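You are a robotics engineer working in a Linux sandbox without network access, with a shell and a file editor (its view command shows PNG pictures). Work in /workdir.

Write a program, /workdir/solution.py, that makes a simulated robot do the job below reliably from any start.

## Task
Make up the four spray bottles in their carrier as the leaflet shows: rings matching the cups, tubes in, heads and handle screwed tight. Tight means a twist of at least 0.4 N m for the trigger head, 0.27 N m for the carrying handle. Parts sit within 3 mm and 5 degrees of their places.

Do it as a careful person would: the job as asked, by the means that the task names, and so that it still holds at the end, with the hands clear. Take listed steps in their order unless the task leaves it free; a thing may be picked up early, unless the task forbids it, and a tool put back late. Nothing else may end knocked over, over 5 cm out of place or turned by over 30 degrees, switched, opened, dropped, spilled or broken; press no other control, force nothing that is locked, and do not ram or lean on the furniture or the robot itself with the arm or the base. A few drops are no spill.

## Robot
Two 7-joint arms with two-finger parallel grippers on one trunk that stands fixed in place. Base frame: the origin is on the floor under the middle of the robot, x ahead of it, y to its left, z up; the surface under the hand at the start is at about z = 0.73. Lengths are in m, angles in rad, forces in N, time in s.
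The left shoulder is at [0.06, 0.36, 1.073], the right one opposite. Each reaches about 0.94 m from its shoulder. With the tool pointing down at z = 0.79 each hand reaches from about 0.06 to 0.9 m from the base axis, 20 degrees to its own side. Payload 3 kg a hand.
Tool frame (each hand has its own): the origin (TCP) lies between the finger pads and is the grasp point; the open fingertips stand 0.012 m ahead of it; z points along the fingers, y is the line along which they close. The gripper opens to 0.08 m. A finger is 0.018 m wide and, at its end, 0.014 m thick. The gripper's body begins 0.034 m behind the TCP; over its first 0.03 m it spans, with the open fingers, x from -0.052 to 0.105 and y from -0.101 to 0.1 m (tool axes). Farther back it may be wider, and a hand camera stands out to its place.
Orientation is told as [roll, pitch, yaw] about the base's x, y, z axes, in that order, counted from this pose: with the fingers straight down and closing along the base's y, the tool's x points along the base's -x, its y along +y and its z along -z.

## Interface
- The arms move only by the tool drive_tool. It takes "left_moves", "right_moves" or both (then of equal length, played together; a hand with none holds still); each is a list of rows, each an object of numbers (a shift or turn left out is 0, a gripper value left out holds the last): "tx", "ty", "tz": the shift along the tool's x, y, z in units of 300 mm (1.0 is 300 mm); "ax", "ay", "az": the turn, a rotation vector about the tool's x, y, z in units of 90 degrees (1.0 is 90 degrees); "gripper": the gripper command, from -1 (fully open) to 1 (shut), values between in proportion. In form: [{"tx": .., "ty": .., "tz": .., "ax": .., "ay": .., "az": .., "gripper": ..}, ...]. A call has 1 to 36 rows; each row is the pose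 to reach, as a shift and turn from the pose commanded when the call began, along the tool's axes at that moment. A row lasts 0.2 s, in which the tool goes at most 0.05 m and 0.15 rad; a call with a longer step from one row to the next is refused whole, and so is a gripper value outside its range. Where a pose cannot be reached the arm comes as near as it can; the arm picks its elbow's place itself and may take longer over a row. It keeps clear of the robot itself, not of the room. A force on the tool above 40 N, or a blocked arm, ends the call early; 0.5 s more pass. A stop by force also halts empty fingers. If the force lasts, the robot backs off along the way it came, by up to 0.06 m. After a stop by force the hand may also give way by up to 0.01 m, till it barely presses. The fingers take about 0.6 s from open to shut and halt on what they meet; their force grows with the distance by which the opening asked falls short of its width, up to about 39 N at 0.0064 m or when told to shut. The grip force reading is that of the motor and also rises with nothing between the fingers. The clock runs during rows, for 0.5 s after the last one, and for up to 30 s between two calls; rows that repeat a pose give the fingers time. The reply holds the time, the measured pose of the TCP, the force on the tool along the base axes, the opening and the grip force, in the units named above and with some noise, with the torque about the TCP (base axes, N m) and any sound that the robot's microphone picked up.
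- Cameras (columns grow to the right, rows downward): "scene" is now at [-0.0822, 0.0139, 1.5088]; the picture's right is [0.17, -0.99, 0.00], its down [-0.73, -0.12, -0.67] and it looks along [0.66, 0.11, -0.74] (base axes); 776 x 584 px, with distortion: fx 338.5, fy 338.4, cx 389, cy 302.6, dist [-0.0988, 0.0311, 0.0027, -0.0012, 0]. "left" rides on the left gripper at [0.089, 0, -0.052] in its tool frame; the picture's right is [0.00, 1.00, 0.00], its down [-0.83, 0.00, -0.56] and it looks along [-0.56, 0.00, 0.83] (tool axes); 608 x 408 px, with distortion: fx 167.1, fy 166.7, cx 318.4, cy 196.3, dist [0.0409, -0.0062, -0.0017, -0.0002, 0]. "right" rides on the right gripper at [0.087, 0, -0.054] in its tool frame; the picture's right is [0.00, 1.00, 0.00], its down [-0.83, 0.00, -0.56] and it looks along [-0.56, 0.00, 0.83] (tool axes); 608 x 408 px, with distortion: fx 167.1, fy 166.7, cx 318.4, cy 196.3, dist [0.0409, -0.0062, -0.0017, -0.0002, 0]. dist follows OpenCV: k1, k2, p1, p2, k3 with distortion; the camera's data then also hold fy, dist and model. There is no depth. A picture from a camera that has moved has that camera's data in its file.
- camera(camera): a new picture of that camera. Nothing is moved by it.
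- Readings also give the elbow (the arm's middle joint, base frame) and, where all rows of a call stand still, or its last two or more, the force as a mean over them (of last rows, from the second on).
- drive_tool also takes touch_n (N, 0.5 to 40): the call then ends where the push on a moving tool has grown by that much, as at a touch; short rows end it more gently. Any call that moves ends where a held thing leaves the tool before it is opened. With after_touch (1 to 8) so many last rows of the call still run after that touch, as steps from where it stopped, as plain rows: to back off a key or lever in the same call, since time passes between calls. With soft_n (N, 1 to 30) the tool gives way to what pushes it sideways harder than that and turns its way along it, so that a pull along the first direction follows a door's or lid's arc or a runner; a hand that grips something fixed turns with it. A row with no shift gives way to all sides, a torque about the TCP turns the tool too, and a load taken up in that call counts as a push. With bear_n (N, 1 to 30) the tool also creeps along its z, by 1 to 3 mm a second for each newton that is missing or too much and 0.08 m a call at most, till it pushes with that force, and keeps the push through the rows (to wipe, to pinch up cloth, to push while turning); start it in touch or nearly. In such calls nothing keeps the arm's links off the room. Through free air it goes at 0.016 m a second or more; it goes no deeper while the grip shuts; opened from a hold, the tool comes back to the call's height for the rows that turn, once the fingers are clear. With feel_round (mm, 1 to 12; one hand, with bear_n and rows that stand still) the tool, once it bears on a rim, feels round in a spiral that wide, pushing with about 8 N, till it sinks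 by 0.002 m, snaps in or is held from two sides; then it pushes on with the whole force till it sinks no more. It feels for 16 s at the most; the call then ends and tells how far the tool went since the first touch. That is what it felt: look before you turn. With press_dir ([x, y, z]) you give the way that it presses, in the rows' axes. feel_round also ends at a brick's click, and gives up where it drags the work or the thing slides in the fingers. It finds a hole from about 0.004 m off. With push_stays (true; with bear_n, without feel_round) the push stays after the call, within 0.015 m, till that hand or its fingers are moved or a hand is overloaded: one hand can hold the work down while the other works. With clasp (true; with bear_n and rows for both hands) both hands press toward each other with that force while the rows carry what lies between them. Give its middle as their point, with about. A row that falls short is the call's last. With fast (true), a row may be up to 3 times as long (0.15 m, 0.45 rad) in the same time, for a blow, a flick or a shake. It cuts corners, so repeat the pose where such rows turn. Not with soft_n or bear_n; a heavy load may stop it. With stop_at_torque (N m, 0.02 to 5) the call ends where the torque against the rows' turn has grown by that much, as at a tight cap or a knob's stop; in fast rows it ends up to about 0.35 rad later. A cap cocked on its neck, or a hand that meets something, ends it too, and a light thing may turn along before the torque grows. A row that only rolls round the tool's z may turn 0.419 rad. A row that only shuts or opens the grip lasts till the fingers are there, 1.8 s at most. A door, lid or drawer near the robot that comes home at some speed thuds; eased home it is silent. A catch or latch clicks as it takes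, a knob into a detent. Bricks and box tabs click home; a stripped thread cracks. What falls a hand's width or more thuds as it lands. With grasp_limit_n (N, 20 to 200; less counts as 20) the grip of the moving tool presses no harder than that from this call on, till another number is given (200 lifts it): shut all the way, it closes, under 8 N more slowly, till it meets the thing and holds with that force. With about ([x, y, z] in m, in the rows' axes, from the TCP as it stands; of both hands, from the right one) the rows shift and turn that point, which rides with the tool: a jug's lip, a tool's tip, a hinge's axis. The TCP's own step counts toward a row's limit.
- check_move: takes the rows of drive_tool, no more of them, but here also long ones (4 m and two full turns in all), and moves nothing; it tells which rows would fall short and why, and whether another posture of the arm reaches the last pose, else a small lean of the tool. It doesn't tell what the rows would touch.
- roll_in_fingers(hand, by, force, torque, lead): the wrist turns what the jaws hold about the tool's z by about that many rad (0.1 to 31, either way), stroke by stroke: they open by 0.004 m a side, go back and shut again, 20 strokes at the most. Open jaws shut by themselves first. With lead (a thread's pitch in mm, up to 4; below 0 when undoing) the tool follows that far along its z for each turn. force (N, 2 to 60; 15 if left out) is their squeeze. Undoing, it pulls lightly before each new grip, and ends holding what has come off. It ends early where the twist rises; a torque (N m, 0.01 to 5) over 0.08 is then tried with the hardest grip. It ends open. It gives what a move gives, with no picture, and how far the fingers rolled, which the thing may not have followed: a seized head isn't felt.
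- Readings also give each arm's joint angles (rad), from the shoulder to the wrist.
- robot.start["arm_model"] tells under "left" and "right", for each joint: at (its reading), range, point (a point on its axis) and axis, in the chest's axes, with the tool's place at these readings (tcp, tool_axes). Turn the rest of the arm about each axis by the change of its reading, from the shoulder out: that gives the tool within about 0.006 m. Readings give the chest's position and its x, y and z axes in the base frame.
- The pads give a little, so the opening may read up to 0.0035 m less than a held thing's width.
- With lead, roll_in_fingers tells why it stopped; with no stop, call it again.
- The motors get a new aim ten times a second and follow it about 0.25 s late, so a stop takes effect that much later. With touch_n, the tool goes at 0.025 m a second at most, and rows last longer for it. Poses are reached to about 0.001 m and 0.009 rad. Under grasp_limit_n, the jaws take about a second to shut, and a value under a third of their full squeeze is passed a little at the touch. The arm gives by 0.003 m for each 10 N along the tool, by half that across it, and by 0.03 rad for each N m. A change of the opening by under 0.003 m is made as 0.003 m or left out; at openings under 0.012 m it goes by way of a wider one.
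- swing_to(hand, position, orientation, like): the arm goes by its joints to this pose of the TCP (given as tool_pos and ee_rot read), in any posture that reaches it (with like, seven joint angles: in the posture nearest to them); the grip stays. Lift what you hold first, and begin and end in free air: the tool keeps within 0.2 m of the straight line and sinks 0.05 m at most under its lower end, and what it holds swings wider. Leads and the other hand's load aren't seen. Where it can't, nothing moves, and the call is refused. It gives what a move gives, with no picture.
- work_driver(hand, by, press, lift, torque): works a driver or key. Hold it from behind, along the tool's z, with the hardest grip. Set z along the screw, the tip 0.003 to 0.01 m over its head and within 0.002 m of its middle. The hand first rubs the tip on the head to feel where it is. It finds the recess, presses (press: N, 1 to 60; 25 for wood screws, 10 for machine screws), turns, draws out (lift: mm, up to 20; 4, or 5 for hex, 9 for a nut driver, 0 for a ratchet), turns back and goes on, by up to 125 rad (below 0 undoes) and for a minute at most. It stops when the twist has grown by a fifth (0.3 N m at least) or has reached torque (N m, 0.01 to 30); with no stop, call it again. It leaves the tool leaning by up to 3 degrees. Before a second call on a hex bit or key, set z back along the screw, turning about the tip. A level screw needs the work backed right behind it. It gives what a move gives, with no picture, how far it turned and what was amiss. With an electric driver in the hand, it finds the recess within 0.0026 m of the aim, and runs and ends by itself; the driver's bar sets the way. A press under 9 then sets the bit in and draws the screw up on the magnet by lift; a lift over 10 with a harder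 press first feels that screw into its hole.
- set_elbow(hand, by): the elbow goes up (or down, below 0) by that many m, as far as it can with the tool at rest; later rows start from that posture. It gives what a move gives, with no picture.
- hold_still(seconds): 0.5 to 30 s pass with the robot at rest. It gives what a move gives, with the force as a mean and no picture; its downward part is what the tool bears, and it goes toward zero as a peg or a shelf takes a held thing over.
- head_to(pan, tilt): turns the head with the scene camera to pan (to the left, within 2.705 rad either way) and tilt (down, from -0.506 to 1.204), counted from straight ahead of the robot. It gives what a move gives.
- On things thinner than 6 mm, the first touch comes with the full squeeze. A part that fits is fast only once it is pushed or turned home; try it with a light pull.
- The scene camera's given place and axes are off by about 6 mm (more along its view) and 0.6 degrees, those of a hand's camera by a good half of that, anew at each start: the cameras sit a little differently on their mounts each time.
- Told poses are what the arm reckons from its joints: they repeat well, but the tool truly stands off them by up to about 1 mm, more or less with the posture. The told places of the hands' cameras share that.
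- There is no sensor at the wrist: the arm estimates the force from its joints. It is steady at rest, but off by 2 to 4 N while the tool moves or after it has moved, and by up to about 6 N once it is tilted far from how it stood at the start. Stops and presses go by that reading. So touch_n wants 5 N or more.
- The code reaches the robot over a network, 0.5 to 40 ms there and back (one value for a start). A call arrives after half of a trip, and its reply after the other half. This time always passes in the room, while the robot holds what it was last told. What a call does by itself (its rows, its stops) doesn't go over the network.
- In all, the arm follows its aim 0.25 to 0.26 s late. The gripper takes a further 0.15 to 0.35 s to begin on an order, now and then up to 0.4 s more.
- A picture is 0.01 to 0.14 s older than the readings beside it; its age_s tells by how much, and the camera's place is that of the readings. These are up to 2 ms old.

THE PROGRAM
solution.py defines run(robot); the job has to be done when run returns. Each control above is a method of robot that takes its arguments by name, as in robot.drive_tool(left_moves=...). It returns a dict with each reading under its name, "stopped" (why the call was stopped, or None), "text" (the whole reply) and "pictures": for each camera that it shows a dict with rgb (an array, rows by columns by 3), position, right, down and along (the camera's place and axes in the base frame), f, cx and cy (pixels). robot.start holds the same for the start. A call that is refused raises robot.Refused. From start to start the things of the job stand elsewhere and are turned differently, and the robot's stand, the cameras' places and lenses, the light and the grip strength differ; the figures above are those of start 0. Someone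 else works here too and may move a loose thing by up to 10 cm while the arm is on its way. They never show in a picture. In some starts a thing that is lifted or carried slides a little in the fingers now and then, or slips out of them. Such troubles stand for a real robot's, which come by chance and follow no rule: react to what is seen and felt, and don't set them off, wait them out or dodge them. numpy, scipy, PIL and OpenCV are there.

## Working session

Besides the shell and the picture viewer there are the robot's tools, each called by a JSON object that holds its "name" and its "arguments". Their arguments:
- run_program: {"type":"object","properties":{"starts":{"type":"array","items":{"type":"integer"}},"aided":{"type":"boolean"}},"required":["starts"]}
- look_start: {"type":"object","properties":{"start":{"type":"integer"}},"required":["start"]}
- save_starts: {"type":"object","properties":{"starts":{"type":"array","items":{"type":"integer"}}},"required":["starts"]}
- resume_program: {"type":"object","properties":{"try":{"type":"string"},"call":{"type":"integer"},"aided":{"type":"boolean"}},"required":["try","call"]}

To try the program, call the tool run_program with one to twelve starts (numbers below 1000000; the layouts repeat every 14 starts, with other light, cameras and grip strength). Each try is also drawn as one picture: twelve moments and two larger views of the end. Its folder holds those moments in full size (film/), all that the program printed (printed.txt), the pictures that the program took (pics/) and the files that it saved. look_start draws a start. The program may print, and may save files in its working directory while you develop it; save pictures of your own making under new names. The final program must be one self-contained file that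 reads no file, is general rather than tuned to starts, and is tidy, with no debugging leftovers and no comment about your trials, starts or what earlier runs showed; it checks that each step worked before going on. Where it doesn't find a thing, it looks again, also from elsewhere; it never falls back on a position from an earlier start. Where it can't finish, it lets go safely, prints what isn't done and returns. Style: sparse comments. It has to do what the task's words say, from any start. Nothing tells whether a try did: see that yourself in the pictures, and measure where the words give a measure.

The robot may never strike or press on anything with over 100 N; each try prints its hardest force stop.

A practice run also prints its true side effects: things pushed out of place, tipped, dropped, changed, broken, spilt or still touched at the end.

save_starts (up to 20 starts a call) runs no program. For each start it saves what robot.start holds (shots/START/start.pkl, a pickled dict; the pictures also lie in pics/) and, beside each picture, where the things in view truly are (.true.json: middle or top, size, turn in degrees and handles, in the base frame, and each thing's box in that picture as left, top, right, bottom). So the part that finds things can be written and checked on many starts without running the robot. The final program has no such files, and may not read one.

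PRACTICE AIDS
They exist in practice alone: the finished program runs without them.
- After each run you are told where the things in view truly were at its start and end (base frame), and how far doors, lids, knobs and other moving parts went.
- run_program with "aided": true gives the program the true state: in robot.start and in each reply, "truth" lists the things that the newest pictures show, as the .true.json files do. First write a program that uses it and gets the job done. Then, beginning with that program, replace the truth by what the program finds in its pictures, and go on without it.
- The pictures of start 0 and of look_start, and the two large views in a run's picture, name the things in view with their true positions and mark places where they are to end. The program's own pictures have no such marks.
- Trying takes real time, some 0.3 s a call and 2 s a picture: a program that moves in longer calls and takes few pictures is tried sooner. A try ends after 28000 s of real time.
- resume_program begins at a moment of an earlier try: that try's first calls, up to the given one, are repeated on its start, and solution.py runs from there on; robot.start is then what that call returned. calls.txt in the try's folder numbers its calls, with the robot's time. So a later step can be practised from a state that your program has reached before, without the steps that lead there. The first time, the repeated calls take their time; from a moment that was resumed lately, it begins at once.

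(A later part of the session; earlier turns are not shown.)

```bash
cd /workdir/dev; cat p7_rig.py
```

```text
class Trouble(Exception):
    """Something went otherwise than planned."""


def eye_at(eye, yaw, pitch=0):
    R = rot(Z * yaw * DEG) @ rot(Y * pitch * DEG) @ DOWN
    return Pose(eye - R @ LENS.p, R)


def creep(start, goal, step):
    n = int(norm(goal.p - start.p) / step) + 1
    return [start.toward(goal, (i + 1) / n) for i in range(n)]


def arc(pose, axis, start, end, step=.13, pitch=0.0):
    """Poses turned about the upright through axis, following a thread of that pitch."""
    return [pose.turned(Z * a, axis).shifted(Z * pitch * (a - start) / (2 * np.pi))
            for a in np.linspace(start, end, int(abs(end - start) / step) + 2)[1:]]


SET = [(HANDLE, 1), (TUBE, 4), (HEAD, 4)] + [(ring, 1) for ring in RINGS.values()] + [(BOTTLE, 4)]
OUTLOOKS = {'left': [(-.15, .22), (.05, .28), (0, .5)], 'right': [(-.15, -.03), (-.15, -.3), (.02, -.28)]}


class Rig:
    """Both hands and the cameras, with what is known of the place."""

    def __init__(self, robot):
        self.link = Link(robot)
        self.hands = [Hand(self.link, side) for side in SIDES]
        self.world, self.mount, self.cast, self.first, self.wary = None, np.zeros(6), np.ones(3), None, True

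    def other(self, hand):
        return self.hands[hand is self.hands[0]]

    def room(self, hand, work=(), but=()):
        other = self.other(hand)
        return Room(self.world, work, but, arm_things(other, other.pose, other.joints, other.gap))

    def check(self, hand, stopped=None):
        """Raises Trouble if the held part is gone or the move was stopped."""
        if hand.load and (hand.gap < hand.taken.grip.width - .004 or 'left the tool' in hand.link.reading['text']):
            log('SLIP', hand.load.kind.name, hand.pose.p, hand.gap, stopped)
            name, hand.load = hand.load.kind.name, None
            raise Trouble(f'the {name} slipped out of the fingers')
        if stopped:
            raise Trouble(f'the {hand.side} hand was stopped: {stopped}')

    def line(self, hand, goal, within=.0015, pace=.5, **options):
        self.check(hand, hand.line(goal, within, pace, **options))

    def travel(self, hand, goal, seed, gap=None, work=(), alone=True):
        """Takes the hand to a pose near the posture seed, clear of all that is known."""
        if alone:
            self.park(self.other(hand))
        room, q = self.room(hand, work), hand.chain.solve([goal], seed)[0][0]
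        body = pieces(hand.gap, hand.load.kind, hand.hold) if hand.load else pieces(max(hand.gap, gap or 0))
        floor = BOARD_Z + .19 if not hand.load and norm(flat(goal.p - hand.pose.p)) > .04 else 0
        for path, rooms in filter(None, routes(hand, room, body, (hand.pose, hand.joints), (goal, q), floor)):
            if hand.reaches(path[1:]):
                ways = unit(np.diff([pose.p for pose in path], axis=0))
                bends = np.r_[1, np.sum(ways[1:] * ways[:-1], 1), 1] < .7
                pace = np.clip(np.array(rooms) / .03, .3, .75 if hand.load else 1) * np.where(bends, .6, 1)
                self.check(hand, hand.drive(eased(path, np.minimum(pace[1:], pace[:-1])), gap))
                hand.straighten()
                return hand.off(goal) > .004 and self.line(hand, goal)
        hand.shunned.append(goal)
        raise Trouble(f'the {hand.side} hand finds no way')

    def park(self, hand):
        if hand.off(hand.rest) > .02:
            self.travel(hand, hand.rest, hand.chain.postures([hand.rest])[0][0], alone=False)

    def look(self, hand):
        return self.world.prepare(hand.look())

    def scene(self):
        return View(self.link.picture('scene'), self.mount, cast=self.cast)

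    def look_at(self, hand, point, height, back=.12, yaw=0):
        """A view down on the point, or None if the hand can't get there."""
        options = [(turn, pitch, nearer) for turn in (0, 30, -30, 60, -60) for pitch in (10, -5, -20) for nearer in (0, .08, .16)]
        poses = [eye_at(point + Z * height - heading((yaw + turn) * DEG) * (back + nearer), yaw + turn, pitch) for turn, pitch, nearer in options]
        costs = [(abs(turn) + abs(pitch - 10)) * DEG / 2 + 4 * nearer for turn, pitch, nearer in options]
        for _, i, q in cheapest(hand, Room(self.world), poses, costs, lambda i: [(poses[i], pieces(WIDEST + .02))], count=2):
            try:
                self.travel(hand, poses[i], q, WIDEST)
                return self.look(hand)
            except Trouble:
                pass

    def find_bearings(self):
        """Finds the carrier and the leaflet, and how the cameras sit on their mounts."""
        for hand in self.hands:
            hand.line(Pose(level(hand.pose.p, max(1.15, hand.pose.p[2])), DOWN), .01, gap=WIDEST)
            hand.line(hand.rest, .01)
            hand.straighten()
        for pan, down in ((0, .85), (.25, .8), (-.25, .8), (0, 1.0)):
            self.link.call('head_to', pan=pan, tilt=down)
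            scene = self.scene()
            self.world = find_carrier(scene)
            if self.world:
                break
        else:
            raise Trouble('the carrier is not to be seen')
        world, stations, views = self.world, [], []
        self.cast = world.cast(scene)
        scene.balance(self.cast)
        for hand in self.hands:
            middle, shots = world.station.p, []
            self.line(hand, Pose(level(middle - .05 * X, 1.1), DOWN), .01, 1)
            for eye, yaw in (((-.03, -.08, .26), 70), ((-.03, .08, .26), -70), ((-.08, 0, .25), 0)):
                self.line(hand, eye_at(middle + eye, yaw), .01, 1)
                shots.insert(0, hand.look())
            hand.cast = world.cast(shots[0])
            for view in shots:
                view.balance(hand.cast)
            hand.mount, world.station, agreement = calibrate_hand(world, shots, hand.pose, hand.gap)
            log('calibrated', hand.side, hand.mount, world.station.p, agreement)
            if agreement < .4:
                raise Trouble('the cups are not where they seemed to be')
            stations, views = stations + [world.station], views + shots
            self.line(hand, Pose(level(middle - .05 * X, 1.1), DOWN), .01, 1)
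            self.line(hand, hand.rest, .01, 1)
            hand.straighten()
        world.station = stations[0].toward(stations[1], .5)
        world.station.p[2] = BOARD_Z
        self.mount = calibrate_scene(world, scene)
        world.leaflet = find_leaflet(world, [scene] + views)
        world.parts = [Part(kind, world.station * Pose(place), 'home') for kind, place in HOMES]

    def look_round(self, height, yaw):
        views = []
        for hand in self.hands:
            views += [self.look_at(hand, self.world.station([x, y, 0]), height, yaw=yaw) for x, y in OUTLOOKS[hand.side]]
            self.park(hand)
        return [self.world.prepare(self.scene())] + [view for view in views if view]

    def stands_at(self, kind, pose, state, views):
        """The part of that kind that is seen standing there, or None."""
        turns = all_round(UPRIGHT, 1 if kind.round else 4 if kind is HANDLE else 12, np.pi if kind is HANDLE else 2 * np.pi)
        found, agreement = max((refine(self.world, Part(kind, pose * Pose(R=R)), views, kind.top if state == 'fitted' else None, .003)
                                for R in turns), key=lambda found: found[1])
        log('stands', kind.name, state, found.p - pose.p, agreement)
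        if agreement > (.25 if kind is TUBE else .35) and norm(found.p - pose.p) < .007:
            return Part(kind, found, state)

    def compared(self, views):
        """Those views that have their like in the first survey, told what is new since."""
        earlier, then = self.first
        moved = [part.thing for some, others in ((then, self.world.parts), (self.world.parts, then)) for part in some
                 if not any(part.kind is other.kind and part.kind.distance(part.pose, other.pose) < .004 for other in others)]
        pairs = [(view, before) for view in views for before in earlier if norm(view.pose(.1 * Z) - before.pose(.1 * Z)) < .01]
        for view, before in pairs:
            view.compare(before, moved)
        return [view for view, _ in pairs]

    def find_loose(self, views, state):
        world, search = self.world, None
        for kind, count in SET:
            while world.count(kind) < count:
                search = search or Search(world, views)
                part, score, agreement = search.best(kind, state)
                log('found', kind.name, state, part.middle, part.pose.z, score, agreement)
                if score < .42 or agreement < (.42 if state == 'loose' else .5):
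                    break
                world.parts.append(part)
                search.cover(*part.thing)

    def survey(self, seats=()):
        """Finds anew all parts that are not fitted; seats lists (kind, pose) where one may have come to sit."""
        world, views = self.world, []
        for height, yaw in ((.36, 0), (.34, 35), (.34, -35)):
            views += self.look_round(height, yaw)
            world.parts = [part for part in world.parts if part.state == 'fitted']
            places = [(kind, pose, 'fitted') for kind, pose in seats] + [(kind, world.station * Pose(place), 'home') for kind, place in HOMES]
            for kind, pose, state in places:
                if world.count(kind) < dict(SET)[kind] and not world.fitted(kind, pose.p):
                    world.parts += filter(None, [self.stands_at(kind, pose, state, views)])
            self.find_loose(views, 'loose')
            if self.first:
                self.find_loose(self.compared(views), 'stray')
            if all(world.count(kind) == count for kind, count in SET):
                break
        self.first = self.first or (views[:7], [copy(part) for part in world.parts])

    def confirm(self, hand, part):
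        """Looks at a part from where the hand is and corrects its pose; at a first try, also sees that its neighbours are still there."""
        world, view = self.world, self.look(hand)
        solids = part.kind.top if part.state == 'fitted' else None
        pose, agreement = refine(world, part, [view], solids, .004, .03, (10, 7, 5, 3, 2, 1.5))
        log('confirm', part.kind.name, pose(part.kind.middle), pose(part.kind.middle) - part.middle, rotvec(pose.R @ part.pose.R.T) / DEG, agreement)
        if agreement < .3 or part.state == 'fitted' and norm(pose.p - part.pose.p) > .007:
            world.parts.remove(part)
            raise Trouble(f'the {part.kind.name} is not where it should be')
        part.pose = pose
        for other in world.parts if self.wary else ():
            if other.state == 'loose' and other is not part and is_gone(world, other, view):
                raise Trouble(f'a {other.kind.name} has been moved')

    def close_on(self, pick, look=True, alone=True):
        """Brings the fingers round a part and shuts them."""
        hand, part, grip = pick.hand, pick.part, pick.grip

        def give_up(why):
            hand.shunned.append(pick.tool)
            raise Trouble(why)

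        self.travel(hand, backed(pick.tool, grip.stand_off), pick.q, grip.opening, alone=alone)
        if look:
            before = pick.tool
            self.confirm(hand, part)
            if norm(pick.tool.p - before.p) > .005:
                self.line(hand, backed(pick.tool, grip.stand_off))
                self.confirm(hand, part)
            least = room_along(hand, Room(self.world, [part.thing]), approach(pick.tool, grip, 0), pick.q)
            log('room', least, hand.joints, pick.q)
            if least < -.002 * self.world.care:
                give_up(f'the {part.kind.name} lies otherwise than it seemed')
        if abs(hand.gap - grip.opening) > .003:
            hand.grip(grip.opening)
        self.line(hand, backed(pick.tool, min(.03, grip.stand_off)), .001)
        hand.taken = pick
        stopped = hand.line(pick.tool, .001, .12, touch_n=8)
        log('at grip', part.kind.name, hand.pose.p - pick.tool.p, stopped)
        if stopped and hand.off(pick.tool) > .003:
            give_up(f'the fingers met something on their way to the {part.kind.name}')
        gap = hand.grip(0)
        log('gap', gap, grip.width)
        if abs(gap - grip.width) > .003:
            give_up(f'the fingers did not close on the {part.kind.name} as expected')

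    def pick_up(self, pick):
        hand, part = pick.hand, pick.part
        self.close_on(pick)
        self.world.parts.remove(part)
        hand.load, hand.hold = part, pick.grip.pose.inv()
        self.line(hand, hand.pose.shifted(Z * lift_of(part)), .005, .3)

    def release(self, hand, by=None):
        """Opens the fingers, and backs them out the way they came."""
        grip, hand.taken, hand.load = hand.taken.grip, None, None
        hand.grip(grip.opening)
        self.line(hand, backed(hand.pose, by or grip.stand_off), .005, .3)

    def hover(self, hand, seat):
        """Carries the held part to where the camera sees both it and the seat; gives the tool's pose for the seat."""
        for self.world.care in (self.world.care, .4):
            plan = plan_place(hand, hand.load.kind, hand.hold, hand.taken.grip.opening, seat, self.room(hand, seat.work))
            if plan:
                self.travel(hand, backed(plan[1].shifted(Z * seat.hover), LOOK_BACK), plan[2])
                return plan[1]
        hand.shunned.append(hand.taken.tool)
        raise Trouble(f'the {hand.load.kind.name} can not be put in place as it is held')

    def lower(self, hand, depth):
        """Lowers the held part till it touches, and lets go."""
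        hand.drive(creep(hand.pose, hand.pose.shifted(-Z * depth), .003), touch_n=6)
        hand.load.pose, hand.load.state = hand.pose * hand.hold, 'loose'
        self.world.parts.append(hand.load)
        self.release(hand)

    def lay_down(self, hand, seat):
        part, tool = hand.load, self.hover(hand, seat)
        self.line(hand, tool.shifted(Z * seat.hover), .001)
        self.lower(hand, seat.hover + .004)
        part.pose = seat.pose

    def sight(self, hand, seat, tool):
        """Sees how the part lies in the fingers and where the seat is; gives the tool's pose that brings them together."""
        view, kind = self.look(hand), hand.load.kind
        hold, agreement = refine_hold(view, hand.pose, kind, hand.hold)
        log('hold', kind.name, (hold.p - hand.hold.p), rotvec(hold.R @ hand.hold.R.T) / DEG, agreement)
        if agreement > .3:
            hand.hold = hold
        others = [part.thing for part in self.world.parts if part.kind is not BOTTLE and all(part.pose is not pose for pose, _ in seat.marks)]
        shift, agreement = refine_marks(view, seat.marks, others + [(hand.pose * hand.hold, kind.solids)])
        log('marks', shift, agreement)
        R = tool.R @ hand.hold.R
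        return Pose(seat.pose.p + flat(shift) * (agreement > .25), align(R[:, 2], Z) @ R) * hand.hold.inv()

    def insert(self, hand, seat, tool):
        """Lowers the held part into the seat by touch; tells whether it went all the way."""
        start = tool.shifted(Z * (seat.entry + .004))
        self.line(hand, start, .0006, .3)
        entered, nearly = tool.shifted(Z * (seat.entry - .004)), tool.shifted(Z * min(.004, seat.entry - .004))
        rows = creep(start, entered, .002) + creep(entered, nearly, .005) + creep(nearly, tool.shifted(-Z * .005), .0015)
        stopped = hand.drive(rows, touch_n=7)
        left = hand.pose.p[2] - tool.p[2]
        log('insert', left, hand.pose.p - tool.p, hand.read('ft_force'), stopped)
        self.check(hand)
        if left > .0045:
            self.line(hand, Pose(level(hand.pose.p, start.p[2]), hand.pose.R), .005, .3)
        return left <= .0045

    def put(self, hand, seat):
        """Sets the held part on the seat, looking again and feeling round where it doesn't go in; keeps hold of it."""
        for reach in (0, .002, .0035):
            for _ in range(3):
                planned = self.hover(hand, seat)
                tool = self.sight(hand, seat, planned)
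                if norm(tool.p - planned.p) < .006 and norm(rotvec(tool.R @ planned.R.T)) < 4 * DEG:
                    break
            self.line(hand, tool.shifted(Z * seat.hover), .005, .3)
            for offset in [0 * X] + list(circle(reach, 0, 6) if reach else []):
                if self.insert(hand, seat, tool.shifted(offset)):
                    pose = hand.pose * hand.hold
                    hand.load.pose = Pose(level(pose.p, seat.pose.p[2]), align(pose.z, Z) @ pose.R)
                    hand.load.state = 'fitted'
                    self.world.parts.append(hand.load)
                    part, hand.load = hand.load, None
                    return part
            self.line(hand, tool.shifted(Z * seat.hover), .005, .3)
        hand.shunned += [hand.taken.tool, tool]
        raise Trouble(f'the {hand.load.kind.name} does not go into its place')

    def clear_hands(self):
        """Lays down or lets go of whatever the hands have, a held part where it came from if it can."""
        for hand in self.hands:
            if hand.load:
                try:
                    self.lay_down(hand, Seat(hand.load.pose, lift_of(hand.load) - .012, [(self.world.station, RACK)], False))
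                except Trouble:
                    if hand.load:
                        self.lower(hand, hand.pose.p[2] - BOARD_Z)
            if hand.taken:
                self.release(hand)
```

```bash
cd /workdir/dev; cat p8_job.py; echo ------; cat rec.py; echo -----; cat x2.py; echo ----; cat dv.py; echo ---; cat y18.py; cat lg.sh
```

```text
HEAD_PITCH, HANDLE_PITCH = .003, .00125
HEAD_TWIST, HANDLE_TWIST = .75, .5


class Job(Rig):
    """The leaflet's steps."""

    def layers(self, i):
        return BOTTLE, RINGS[self.world.colours[i]], TUBE, HEAD

    def part(self, kind, i):
        """The part of that kind that is fitted at cup i, or None."""
        return self.world.fitted(kind, self.world.station(0 * X if kind is HANDLE else CUP_PLACES[i]))

    def seat(self, kind, i):
        world = self.world
        if kind is BOTTLE:
            pose, entry, marks = world.cups()[i][0], CUP_HEIGHT, world.cups()
        elif kind is HANDLE:
            pose, entry, marks = world.station * Pose(Z * .035), .012, world.cups()
        else:
            bottle, ring, tube_ = (self.part(below, i) for below in self.layers(i)[:3])
            height, entry = {TUBE: (.012, .139), HEAD: (.144, .023)}.get(kind, (.1205, .031))
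            pose = Pose(bottle.pose.p + Z * height, world.station.R)
            marks = [ring.thing if ring else (bottle.pose, plain(BOTTLE)[1:])] + ([(tube_.pose, plain(TUBE)[2:])] if tube_ else [])
        return Seat(pose, entry, world.under(Part(kind, pose)), marks=marks)

    def open_seats(self):
        """Where a part could sit next, as (kind, pose)."""
        kinds = [next((kind for kind in self.layers(i) if not self.part(kind, i)), HANDLE) for i in range(4)]
        return [(kind, self.seat(kind, i).pose) for i, kind in enumerate(kinds)]

    def due(self):
        """The steps that remain, in the leaflet's order, each as its name, its method, the kind of part and the cup."""
        steps, after = [], {HEAD: (self.run_down, self.tighten, self.aim_nozzle), HANDLE: (self.screw_handle,)}
        order = [(BOTTLE, i) for i in (1, 0, 3, 2)] + [(self.layers(i)[n], i) for n in (1, 2, 3) for i in range(4)] + [(HANDLE, 0)]
        for kind, i in order:
            part, where = self.part(kind, i), '' if kind is HANDLE else f' at the {self.world.colours[i]} cup'
            methods = [self.fit] * (not part) + [step for step in after.get(kind, ()) if not part or step.__name__ not in part.done]
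            steps += [(f'{step.__name__.replace("_", " ")}: {kind.name}{where}', step, kind, i) for step in methods]
        return steps

    def work(self):
        """Takes the steps in turn; after any trouble it frees the hands and looks over the desk anew."""
        failures, unsure = {}, False
        while self.due():
            name, step, kind, i = self.due()[0]
            self.wary, self.world.care = name not in failures, 1.0
            try:
                if unsure:
                    self.clear_hands()
                    self.survey(self.open_seats())
                    unsure = False
                    continue
                self.take(step, kind, i)
                for hand in self.hands:
                    hand.shunned.clear()
            except (Trouble, self.link.robot.Refused) as trouble:
                print(f'{name}: {trouble}')
                failures[name], unsure = failures.get(name, 0) + 1, True
                if failures[name] > 7:
                    return

    def take(self, step, kind, i):
        if step == self.fit:
            return self.fit(kind, i)
        part = self.part(kind, i)
        step(part)
        part.done.add(step.__name__)

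    def choose_pick(self, parts, seat):
        """A pick that takes one of the parts to the seat, a stray one first; if need be, one is laid elsewhere before."""
        world = self.world
        for group in filter(None, [[part] for part in parts if part.state == 'stray'] + [parts]):
            for world.care in (1.0, .4):
                pick = plan_transfer(world, self.hands, group, seat)
                shift = not pick and next(filter(None, (plan_shift(world, self.hands, part, seat) for part in group)), None)
                if shift:
                    log('shift', shift[0].part.kind.name, shift[1].pose.p)
                    self.pick_up(shift[0])
                    self.lay_down(shift[0].hand, shift[1])
                    pick = plan_transfer(world, self.hands, group, seat)
                if pick:
                    return pick
        raise Trouble('no hand can take one')

    def fit(self, kind, i):
        parts, seat = [part for part in self.world.parts if part.kind is kind and part.state != 'fitted'], self.seat(kind, i)
        if not parts:
            raise Trouble('none is to be seen')
        pick = self.choose_pick(parts, seat)
        log('pick', kind.name, pick.hand.side, pick.part.middle, pick.grip.lean, pick.grip.width, pick.cost, self.world.care)
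        self.pick_up(pick)
        part = self.put(pick.hand, seat)
        self.release(pick.hand)
        self.confirm(pick.hand, part)

    def grip_to_turn(self, part, grips, worth):
        """Grips a standing part in the way whose sweep is worth most; gives the hand and its least and greatest turn."""
        part.pose = Pose(part.pose.p, align(part.pose.z, Z) @ part.pose.R)
        options = [(pick, min(steps) * SWEEP, max(steps) * SWEEP) for hand in self.hands
                   for pick, steps in plan_turns(self.world, hand, part, grips)]
        if not options:
            raise Trouble(f'no hand can turn the {part.kind.name}')
        pick, low, high = max(options, key=lambda o: worth(o[1], o[2]) - .5 * o[0].cost)
        log('turn grip', pick.hand.side, pick.grip.lean, low / DEG, high / DEG)
        self.close_on(pick)
        return pick.hand, low, high

    def follow(self, hand, part):
        """Notes where the hand has turned a part to."""
        pose = hand.pose * hand.taken.grip.pose.inv()
        part.pose = Pose(level(part.pose.p, pose.p[2]), align(pose.z, Z) @ pose.R)

    def run_down(self, head):
        """Screws a head down: pressed, the bottle stands still; eased, it turns back with the head."""
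        hand, low, high = self.grip_to_turn(head, FLATS, lambda low, high: min(high - low, 4))
        start, axis, at, turned, sunk = hand.pose, head.pose.p, 0, 0, 0
        while turned < 830 * DEG or (sunk < .005 and turned < 1700 * DEG):
            eased_, pressed = start.shifted(Z * (.001 - sunk)), start.shifted(-Z * (.005 + sunk))
            rows = arc(eased_, axis, at, at) * 2 + arc(eased_, axis, at, high) + arc(eased_, axis, high, high)
            rows += arc(pressed, axis, high, high) * 2 + arc(pressed, axis, high, low, pitch=HEAD_PITCH)
            self.check(hand, hand.drive(rows, loaded=True))
            at, turned, sunk = low, turned + high - low, start.p[2] - hand.pose.p[2]
            log('stroke', turned / DEG, sunk, hand.read('ft_force'), hand.read('torque'), hand.gap)
        hand.drive([start.turned(Z * at, axis).shifted(-Z * sunk)] * 2, loaded=True)
        self.follow(hand, head)
        head.pose.p[2] = self.world.fitted(BOTTLE, head.pose.p).pose.p[2] + .138
        self.release(hand)
        if sunk < .004:
            raise Trouble('the head does not screw down')

    def turn_head(self, head, yaw):
        """Turns a head to that bearing; its bottle goes along."""
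        for _ in range(4):
            turn = wrap(yaw - bearing(head.pose.R[:, 0]))
            if abs(turn) < 3 * DEG:
                return
            ways = lambda low, high: [(abs(way - np.clip(way, low, high)), np.clip(way, low, high)) for way in (turn, turn - np.sign(turn) * 2 * np.pi)]
            hand, low, high = self.grip_to_turn(head, FLATS, lambda low, high: -4 * min(ways(low, high))[0])
            turn = wrap(yaw - bearing(head.pose.R[:, 0]))
            rows = arc(hand.pose.shifted(Z * .001), head.pose.p, 0, min(ways(low, high))[1])
            self.check(hand, hand.drive(rows[:1] + rows + [rows[-1]] + [rows[-1].shifted(-Z * .001)]))
            self.follow(hand, head)
            self.release(hand)
        raise Trouble('the head can not be turned that far')

    def tighten(self, head):
        """One hand holds the bottle while the other twists the head."""
        holder, twister = next(plan_tightening(self.world, self.hands, self.world.fitted(BOTTLE, head.pose.p), head), (None, None))
        if not holder:
            raise Trouble('the hands can not both get at the bottle')
        log('tighten', holder.hand.side, holder.grip.lean, bearing(-holder.tool.z) / DEG, bearing(twister.part.pose.R[:, 0]) / DEG, twister.grip.lean)
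        self.turn_head(head, bearing(twister.part.pose.R[:, 0]))
        twister.part, hand = head, twister.hand
        self.close_on(holder, look=False)
        self.close_on(twister, alone=False)
        start = hand.pose
        for _ in range(8):
            zero, at = self.link.twists(), 0
            while at > -TWIST + DEG:
                if at == 0:
                    hand.drive(arc(start, head.pose.p, 0, -TWIST, 2 * DEG), loaded=True, stop_at_torque=.6)
                    at = min(rotvec(hand.aim.R @ start.R.T)[2], -DEG)
                else:
                    hand.drive(arc(start, head.pose.p, at, max(at - 4 * DEG, -TWIST), 2 * DEG), loaded=True)
                    at -= 4 * DEG
                now = self.link.twists()
                twist = (now[hand.side] - zero[hand.side] - now[holder.hand.side] + zero[holder.hand.side]) / 2
                log('twist', at / DEG, twist, now, zero)
                if twist > HEAD_TWIST:
                    self.follow(hand, head)
                    self.release(hand)
                    self.park(hand)
                    return self.release(holder.hand)
            holder.hand.grip(holder.grip.opening)
            hand.drive(eased([hand.aim, start], .5), loaded=True)
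            holder.hand.grip(0)
        raise Trouble('the head does not come tight')

    def aim_nozzle(self, head):
        """Points the nozzle sideways away from the carrier, as far as the hands can."""
        station = self.world.station
        try:
            self.turn_head(head, bearing(station.R[:, 1] * station.inv()(head.pose.p)[1]))
        except Trouble as trouble:
            print('the nozzle stays as it is:', trouble)
            self.clear_hands()

    def screw_handle(self, handle):
        turned = 0
        while turned < 6 * 2 * np.pi:
            hand, low, high = self.grip_to_turn(handle, BAR_GRIPS, lambda low, high: -low)
            start, zero = hand.pose, self.link.twists()[hand.side]
            pressed = start.shifted(-Z * .003)
            stopped = hand.drive([pressed] * 2 + arc(pressed, handle.pose.p, 0, low, .06, HANDLE_PITCH), stop_at_torque=.45)
            twist = self.link.twists()[hand.side] - zero
            turned -= low
            log('handle', turned / DEG, hand.pose.p, rotvec(hand.pose.R @ start.R.T) / DEG, hand.read('ft_force'), twist, stopped)
            self.follow(hand, handle)
            self.release(hand, .035)
            if twist > .38:
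                return
        raise Trouble('the handle does not come tight')


def run(robot):
    job, left = Job(robot), ['everything']
    try:
        job.find_bearings()
        job.survey()
        job.work()
        left = [step[0] for step in job.due()]
    except (Trouble, robot.Refused) as trouble:
        print('stopping:', trouble)
    try:
        job.clear_hands()
        for hand in job.hands:
            job.park(hand)
    except (Trouble, robot.Refused) as trouble:
        print('the hands are not clear:', trouble)
    print('not done: ' + '; '.join(left) if left else 'done')
------


import pickle, time, os, traceback
np.set_printoptions(precision=4, suppress=True, linewidth=250)
CALLS = [0]; T0 = time.time(); LINK = []; TAG = ['']; KEEP = True
KINDS = {k.name: k for k, _ in SET}
def log(*a):
    f = lambda x: round(float(x), 4) if isinstance(x, (float, np.floating)) else {k: f(v) for k, v in x.items()} if isinstance(x, dict) else x[:130] if isinstance(x, str) else x
    print(f'[{CALLS[0]} p{NPIC[0]} t{LINK[0].reading["t"]:.0f}]', *map(f, a), flush=True, file=LOG)
NPIC = [0]; LOG = open('log.txt', 'a'); _print = print
def print(*a, **k):
    if 'file' in k: return _print(*a, **k)
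    log('!!', *[str(x) for x in a]); _print(*[str(x)[:130] for x in a])
class Counting:
    def __init__(s, r): s.r = r; s.start = r.start; s.Refused = r.Refused
    def __getattr__(s, n):
        def call(**k):
            CALLS[0] += 1
            return getattr(s.r, n)(**k)
        return call
def _rec(self, camera):
    r = self.robot.camera(camera=camera); pic = dict(r['pictures'][camera]); rd = self.reading
    pic.update(cam=camera, truth=r.get('truth'), tag=TAG[0], t=rd['t'], reading={k: v for k, v in rd.items() if k not in ('pictures', 'arm_model', 'text', 'truth')})
    if camera != 'scene':
        pic['pose'] = (np.array(rd[camera + '_tool_pos']), Rotation.from_euler('xyz', rd[camera + '_ee_rot']).as_matrix() @ DOWN); pic['gap'] = rd[camera + '_finger_gap']
    pic['state'] = state(JOB[0])
    if KEEP: pickle.dump(pic, open('shots.pkl', 'ab'))
    NPIC[0] += 1
    return pic
Link.picture = _rec
JOB = []
def state(job):
    w = job.world
    if not w: return None
    P = lambda p: (p.p.copy(), p.R.copy())
    return dict(call=CALLS[0], station=P(w.station), colours=w.colours, leaflet=[P(p) for p, _ in w.leaflet], parts=[(p.kind.name, P(p.pose), p.state) for p in w.parts],
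                done=[set(p.done) for p in w.parts], scene=(job.mount, job.cast),
                hands=[(h.mount, h.cast, h.load and h.load.kind.name, h.hold and P(h.hold)) for h in job.hands])
def restore(job, s, shots):
    w = job.world = World(Pose(*s['station']), s['colours'])
    w.leaflet = [(Pose(*p), m) for p, m in zip(s['leaflet'], (LEAFLET, LEAFLET_FOOT))]
    w.parts = [Part(KINDS[k], Pose(*p), st) for k, p, st in s['parts']]
    for p, d in zip(w.parts, s['done']): p.done = d
    job.mount, job.cast = s['scene']
    for h, v in zip(job.hands, s['hands']): h.mount, h.cast = v[:2]
    if len(shots) > 14:
        mk = lambda p: View(p, job.mount, cast=job.cast) if p['cam'] == 'scene' else View(p, s['hands'][p['cam'] == 'right'][0], cast=s['hands'][p['cam'] == 'right'][1])
        job.first = [mk(p) for p in shots[7:14]], [Part(KINDS[k], Pose(*p), st) for k, p, st in shots[14]['state']['parts']]
        for p in shots[:15]: pickle.dump(p, open('shots.pkl', 'ab'))
        NPIC[0] = 15
_init = Job.__init__
def _jinit(self, robot):
    _init(self, robot); JOB[:] = [self]; LINK[:] = [self.link]
Job.__init__ = _jinit
_take = Job.take; STEP = [0]
class Enough(BaseException): pass
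def _p(self, step, kind, i):
    TAG[0] = f'{step.__name__} {kind.name} {i}'
    log('=== step', STEP[0], TAG[0], 'cpu %.0f wall %.0f' % (time.process_time(), time.time() - T0))
    pickle.dump((STEP[0], state(self), self.link.robot.start['arm_model']), open('states.pkl', 'ab')); STEP[0] += 1
    if STEP[0] > LAST: raise Enough
    return _take(self, step, kind, i)
Job.take = _p
_run = run; RESUME = None; LAST = 999
def run(robot):
    import warnings; warnings.simplefilter('ignore')
    if RESUME:
        import glob
        d = glob.glob(f'/workdir/runs/{RESUME[0]}*')[0]; f = open(d + '/states.pkl', 'rb'); g = open(d + '/shots.pkl', 'rb')
        while True:
            n, s, model = pickle.load(f)
            if n == RESUME[1]: break
        shots = [pickle.load(g) for _ in range(15)]
        robot.start.setdefault('arm_model', model)
        STEP[0] = n; CALLS[0] = s['call']
        Job.find_bearings = lambda self: restore(self, s, shots)
        _survey = Job.survey
        def first(self): Job.survey = _survey
        Job.survey = first
    try: _run(Counting(robot))
    except Enough: pass
    log('end', 'cpu %.0f wall %.0f' % (time.process_time(), time.time() - T0))

-----
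_due = Job.due
Job.due = lambda self: [s for s in _due(self) if s[2] is HANDLE]
def screw_handle(self, handle):
    turned = 0
    while turned < 6 * 2 * np.pi:
        hand, low, high = self.grip_to_turn(handle, BAR_GRIPS, lambda low, high: -low)
        start, zero = hand.pose, self.link.twists()[hand.side]
        pressed = start.shifted(-Z * .003)
        stopped = hand.drive([pressed] * 2 + arc(pressed, handle.pose.p, 0, low, .06, HANDLE_PITCH), stop_at_torque=.35)
        twist = self.link.twists()[hand.side] - zero
        turned -= low
        log('handle', turned / DEG, start.p, hand.pose.p, rotvec(hand.pose.R @ start.R.T) / DEG, hand.read('ft_force'), zero, twist, stopped)
        if stopped:
            s = hand.pose
            for k in range(1, 12):
                hand.drive([s.turned(-Z * 3 * DEG * k, handle.pose.p)], loaded=True)
                twist = self.link.twists()[hand.side] - zero
                log('more', k * 3, rotvec(hand.pose.R @ s.R.T)[2] / DEG, twist, hand.gap, hand.read('ft_force'), self.link.reading.get('sound'))
                if twist > 1.1: break
            hand.grip(hand.taken.grip.opening)
            log('open', self.link.twists()[hand.side] - zero)
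        self.follow(hand, handle)
        self.release(hand, .035)
        if twist > .5:
            self.confirm(hand, handle)
            return
Job.screw_handle = screw_handle
----
import os
os.environ['OMP_NUM_THREADS']='1'; os.environ['OPENBLAS_NUM_THREADS']='1'
import glob,pickle,json,time,sys
for f in sorted(glob.glob('/workdir/dev/p[0-9]*_*.py')): exec(compile(open(f).read(),f,'exec'))
np.set_printoptions(precision=4,suppress=True,linewidth=200)
CAR={0:(.65,.05),1:(.65,.05),2:(.6,.05),6:(.6,.05),3:(.75,-.05),4:(.65,0),5:(.7,0),7:(.55,.05),8:(.5,0),9:(.6,-.1),12:(.6,-.1),10:(.65,-.05),11:(.65,-.05),13:(.75,0)}
def load(run):
    f=open(glob.glob(f'/workdir/runs/{run}*')[0]+'/shots.pkl','rb'); out=[]
    while True:
        try: x=pickle.load(f)
        except EOFError: return out
        out+=x if isinstance(x,list) else [x]
def overlay(v,uv,sc=4,pad=12,flip=False,size=None,text=None):
    if not isinstance(uv,list): uv=[uv]
    a=np.vstack(uv)
    b=[max(0,int(a[:,0].min())-pad),max(0,int(a[:,1].min())-pad),min(int(v.size[0]),int(a[:,0].max())+pad),min(int(v.size[1]),int(a[:,1].max())+pad)] if len(a) else [0,0,608,408]
    if b[2]-b[0]<5 or b[3]-b[1]<5: b=[0,0,608,408]
    if size: sc=size/max(b[2]-b[0],b[3]-b[1])
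    im=cv2.resize(np.clip(v.rgb[b[1]:b[3],b[0]:b[2],::-1]*1.25,0,255).astype(np.uint8),None,fx=sc,fy=sc,interpolation=cv2.INTER_CUBIC)
    cols=[(0,255,255),(255,0,255),(255,255,0),(0,0,255)]
    for i,u in enumerate(uv):
        for q in np.clip((u-b[:2]+0.5)*sc-0.5,-999,9999): cv2.circle(im,(int(round(q[0]*16)),int(round(q[1]*16))),14,cols[i%4],-1,cv2.LINE_AA,4)
    im=im[::-1,::-1].copy() if flip else im
    if text: cv2.putText(im,text,(3,14),0,0.45,(0,255,255),1,cv2.LINE_AA)
    return im
def tile(ims,cols,name='/workdir/dev/a.png'):
    H=max(i.shape[0] for i in ims); W=max(i.shape[1] for i in ims)
    ims=[cv2.copyMakeBorder(i,0,H-i.shape[0],0,W-i.shape[1],0) for i in ims]
    while len(ims)%cols: ims.append(ims[0]*0)
    cv2.imwrite(name,np.vstack([np.hstack(ims[i:i+cols]) for i in range(0,len(ims),cols)]))
def fit_shape(x,sigma,sights,reaches,verbose=True):
    """like fit, but solids may depend on x: residual by nearest outline point"""
    x=np.array(x,float); sigma=np.array(sigma,float); mean=x.copy()
    for reach in reaches:
        marks=[]
        for view,pose,solids,others in sights(x):
            P,uv,n,col=contour(view,pose,solids,others); off,ok=find_edges(view,uv,n,col,reach)
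            P=P[ok]
            # bind each point to the closest hull edge of its solid, or to a bore circle
            binds=[]
            best=np.full(len(P),1e9); B=np.zeros((len(P),4))
            for k,s in enumerate(solids):
                a=s.verts[s.edges[:,2]]; d=s.verts[s.edges[:,3]]-a
                t=np.clip(np.einsum('pej,ej->pe',P[:,None]-a,d)/np.sum(d*d,1),0,1); dist=np.linalg.norm(a+t[...,None]*d-P[:,None],axis=2); j=dist.argmin(1) if len(P) else np.zeros(0,int); r=np.arange(len(P)); m=dist[r,j]<best
                best[m]=dist[r,j][m]; B[m]=np.c_[np.full(len(P),k),s.edges[j,2],s.edges[j,3],t[r,j]][m]
                if s.bore:
                    for w in (1,2):
                        dd=np.hypot(np.hypot(P[:,0],P[:,1])-s.bore[0],P[:,2]-s.bore[w]); m=dd<best; best[m]=dd[m]; B[m]=np.c_[np.full(len(P),k),np.full(len(P),-w),np.zeros(len(P)),np.arctan2(P[:,1],P[:,0])][m]
            marks.append((B,n[ok],(uv+off[:,None]*n)[ok]))
        def misses(y,split=False):
            out=[]
            for (view,pose,solids,_),(B,n,e) in zip(sights(y),marks):
                P=np.zeros((len(B),3))
                for k,s in enumerate(solids):
                    m=(B[:,0]==k)&(B[:,1]>=0); b=B[m]; P[m]=s.verts[b[:,1].astype(int)]*(1-b[:,3:])+s.verts[b[:,2].astype(int)]*b[:,3:]
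                    for w in (1,2):
                        m=(B[:,0]==k)&(B[:,1]==-w)
                        if m.any(): P[m]=np.c_[s.bore[0]*np.cos(B[m,3]),s.bore[0]*np.sin(B[m,3]),np.full(m.sum(),s.bore[w])]
                out.append(np.sum((view.project(pose(P))-e)*n,1))
            return out if split else np.concatenate(out)
        r=misses(x); J=np.stack([(misses(x+1e-3*sigma*e)-r)/1e-3 for e in np.eye(len(x))],1); step=np.zeros(len(x))
        for scale in np.geomspace(reach,max(.4,reach/4),5):
            w=1/(1+((r+J@step)/scale)**2)/(4*max(.4,reach/4)**2); H=J.T@(J*w[:,None])+np.eye(len(x)); step=-np.linalg.solve(H,J.T@(w*r)+(x-mean)/sigma)
        x=x+step*sigma; r=misses(x)
        if verbose: print(reach,len(r),'med',round(np.median(abs(r)),3),'in',round(np.mean(abs(r)<.8),2))
    sights(x)
    return x,sigma*np.sqrt(np.diag(np.linalg.inv(H))),misses(x,True),marks
def log(*a): pass
KINDS={k.name:k for k,_ in SET}
def world_of(s):
    w=World(Pose(*s['station']),s['colours'])
    w.leaflet=[(Pose(*p),m) for p,m in zip(s['leaflet'],(LEAFLET,LEAFLET_FOOT))]
    w.parts=[Part(KINDS[k],Pose(*p),st) for k,p,st in s['parts']]
    return w
def view_of(p,w=None,s=None):
    s=s or p['state']; w=w or world_of(s)
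    if p['cam']=='scene': return w.prepare(View(p,s['scene'][0],cast=s['scene'][1]))
    h=s['hands'][p['cam']=='right']
    shade=[block((-.03,.024),(-.11,.11),(-.13,-.032))]+fingers(round(p['gap'],3),.001)
    return w.prepare(View(p,h[0],[(Pose(*p['pose']),shade)],h[1]))
def held(p):
    h=p['state']['hands'][p['cam']=='right']; return KINDS[h[2]],Pose(*h[3])
---
from dv import *
sh=load('022_start8'); ims=[]
for i in (14,16,17,18,19,20,21,22,24):
    p=sh[i]; s=p['state']; w=world_of(s); v=view_of(p,w)
    t=[x for x in p['truth'] if 'handle' in x['name']]; print(i,[(x['centre'],x['size'],x['tilt'],x.get('turn')) for x in t] or [x for x in p['truth']][:0])
    if s['hands'][p['cam']=='right'][2]: k,h=held(p); pose=Pose(*p['pose'])*Pose(*sh[i+1]['state']['hands'][p['cam']=='right'][3])
    else:
        part=next(q for q in w.parts if q.kind is HANDLE); pose=part.pose
        if i>17: pose=Pose(level(w.station.p,BOARD_Z+.035),pose.R)
    if i in (14,16,18,19): ims.append(overlay(v,contour(v,pose,HANDLE.solids)[1],size=560,pad=20))
tile(ims,4)
#!/bin/bash
# lg.sh run_start [from-pattern] [lines]
grep -v "\] home\|\] found\|\] gap\|\] room\|\] at grip.*None" /workdir/runs/$1/log.txt | sed -n "/${2:-.}/,\$p" | head -${3:-40} | cut -c1-${4:-170} | sed 's/stopped in row \([0-9]*\) ([a-z]* hand): the force on the tool changed.*/touch \1/; s/  */ /g'
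```

```bash
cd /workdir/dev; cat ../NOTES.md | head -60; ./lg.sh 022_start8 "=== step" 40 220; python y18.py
```

```text
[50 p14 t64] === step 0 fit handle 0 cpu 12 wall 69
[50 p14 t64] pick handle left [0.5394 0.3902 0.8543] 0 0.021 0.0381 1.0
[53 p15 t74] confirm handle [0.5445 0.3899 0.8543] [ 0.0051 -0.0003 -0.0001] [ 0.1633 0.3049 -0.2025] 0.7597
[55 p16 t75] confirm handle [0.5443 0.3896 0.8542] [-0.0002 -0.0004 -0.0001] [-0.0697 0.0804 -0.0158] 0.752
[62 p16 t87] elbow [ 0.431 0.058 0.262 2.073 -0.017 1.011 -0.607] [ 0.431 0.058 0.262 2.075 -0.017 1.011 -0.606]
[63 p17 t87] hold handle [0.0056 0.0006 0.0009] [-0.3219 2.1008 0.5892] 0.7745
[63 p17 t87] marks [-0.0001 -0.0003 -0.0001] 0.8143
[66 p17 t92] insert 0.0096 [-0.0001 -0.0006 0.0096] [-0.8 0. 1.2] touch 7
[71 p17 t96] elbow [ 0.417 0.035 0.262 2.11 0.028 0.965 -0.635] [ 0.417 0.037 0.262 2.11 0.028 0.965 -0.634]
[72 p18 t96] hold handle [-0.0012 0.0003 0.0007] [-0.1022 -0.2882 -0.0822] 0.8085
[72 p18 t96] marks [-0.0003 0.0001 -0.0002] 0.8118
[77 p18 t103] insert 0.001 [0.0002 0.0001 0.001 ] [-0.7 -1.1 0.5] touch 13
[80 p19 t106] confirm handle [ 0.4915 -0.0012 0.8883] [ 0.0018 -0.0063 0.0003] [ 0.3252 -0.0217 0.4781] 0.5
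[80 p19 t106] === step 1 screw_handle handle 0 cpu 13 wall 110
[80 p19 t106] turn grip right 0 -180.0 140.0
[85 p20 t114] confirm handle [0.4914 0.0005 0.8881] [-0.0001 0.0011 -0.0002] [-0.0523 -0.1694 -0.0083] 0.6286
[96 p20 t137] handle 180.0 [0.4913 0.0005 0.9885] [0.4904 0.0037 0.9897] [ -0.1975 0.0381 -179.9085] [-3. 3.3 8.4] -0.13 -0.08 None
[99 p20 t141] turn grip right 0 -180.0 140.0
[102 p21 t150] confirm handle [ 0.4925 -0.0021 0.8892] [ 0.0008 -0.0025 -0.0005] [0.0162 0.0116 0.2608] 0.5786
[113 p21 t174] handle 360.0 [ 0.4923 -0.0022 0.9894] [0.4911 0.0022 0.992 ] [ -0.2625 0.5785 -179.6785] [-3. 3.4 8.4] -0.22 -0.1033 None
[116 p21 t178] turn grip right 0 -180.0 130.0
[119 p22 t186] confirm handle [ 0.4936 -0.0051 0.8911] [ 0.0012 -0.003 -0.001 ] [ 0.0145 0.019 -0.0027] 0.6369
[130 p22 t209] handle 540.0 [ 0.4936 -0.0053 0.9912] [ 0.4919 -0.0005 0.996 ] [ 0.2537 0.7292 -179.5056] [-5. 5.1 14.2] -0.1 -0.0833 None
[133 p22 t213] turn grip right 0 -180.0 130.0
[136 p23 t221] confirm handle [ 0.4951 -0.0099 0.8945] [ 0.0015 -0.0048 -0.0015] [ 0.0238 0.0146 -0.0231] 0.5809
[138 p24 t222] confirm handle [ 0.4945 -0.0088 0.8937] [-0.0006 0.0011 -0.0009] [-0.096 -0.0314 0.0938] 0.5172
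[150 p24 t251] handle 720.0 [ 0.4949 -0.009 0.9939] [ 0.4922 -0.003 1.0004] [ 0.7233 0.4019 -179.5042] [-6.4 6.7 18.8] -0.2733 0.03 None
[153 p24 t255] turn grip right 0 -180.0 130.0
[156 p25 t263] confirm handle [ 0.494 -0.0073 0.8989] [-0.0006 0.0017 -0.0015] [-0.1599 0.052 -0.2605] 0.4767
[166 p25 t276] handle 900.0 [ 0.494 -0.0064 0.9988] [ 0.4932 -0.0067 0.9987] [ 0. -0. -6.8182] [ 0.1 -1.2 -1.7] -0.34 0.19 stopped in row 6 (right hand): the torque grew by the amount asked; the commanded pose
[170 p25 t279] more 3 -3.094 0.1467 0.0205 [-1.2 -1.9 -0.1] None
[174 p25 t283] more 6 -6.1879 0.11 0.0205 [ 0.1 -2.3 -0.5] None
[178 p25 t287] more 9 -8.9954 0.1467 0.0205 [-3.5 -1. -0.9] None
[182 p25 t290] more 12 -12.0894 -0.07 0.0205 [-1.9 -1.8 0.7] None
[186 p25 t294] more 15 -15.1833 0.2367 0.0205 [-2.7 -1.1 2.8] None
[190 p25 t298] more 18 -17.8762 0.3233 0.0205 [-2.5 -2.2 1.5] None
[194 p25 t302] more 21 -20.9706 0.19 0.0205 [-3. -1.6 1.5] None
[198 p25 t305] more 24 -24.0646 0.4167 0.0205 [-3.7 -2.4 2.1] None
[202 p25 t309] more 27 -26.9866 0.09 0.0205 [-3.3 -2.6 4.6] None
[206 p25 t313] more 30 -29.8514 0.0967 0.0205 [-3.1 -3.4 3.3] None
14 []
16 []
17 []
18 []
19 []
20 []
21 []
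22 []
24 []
```

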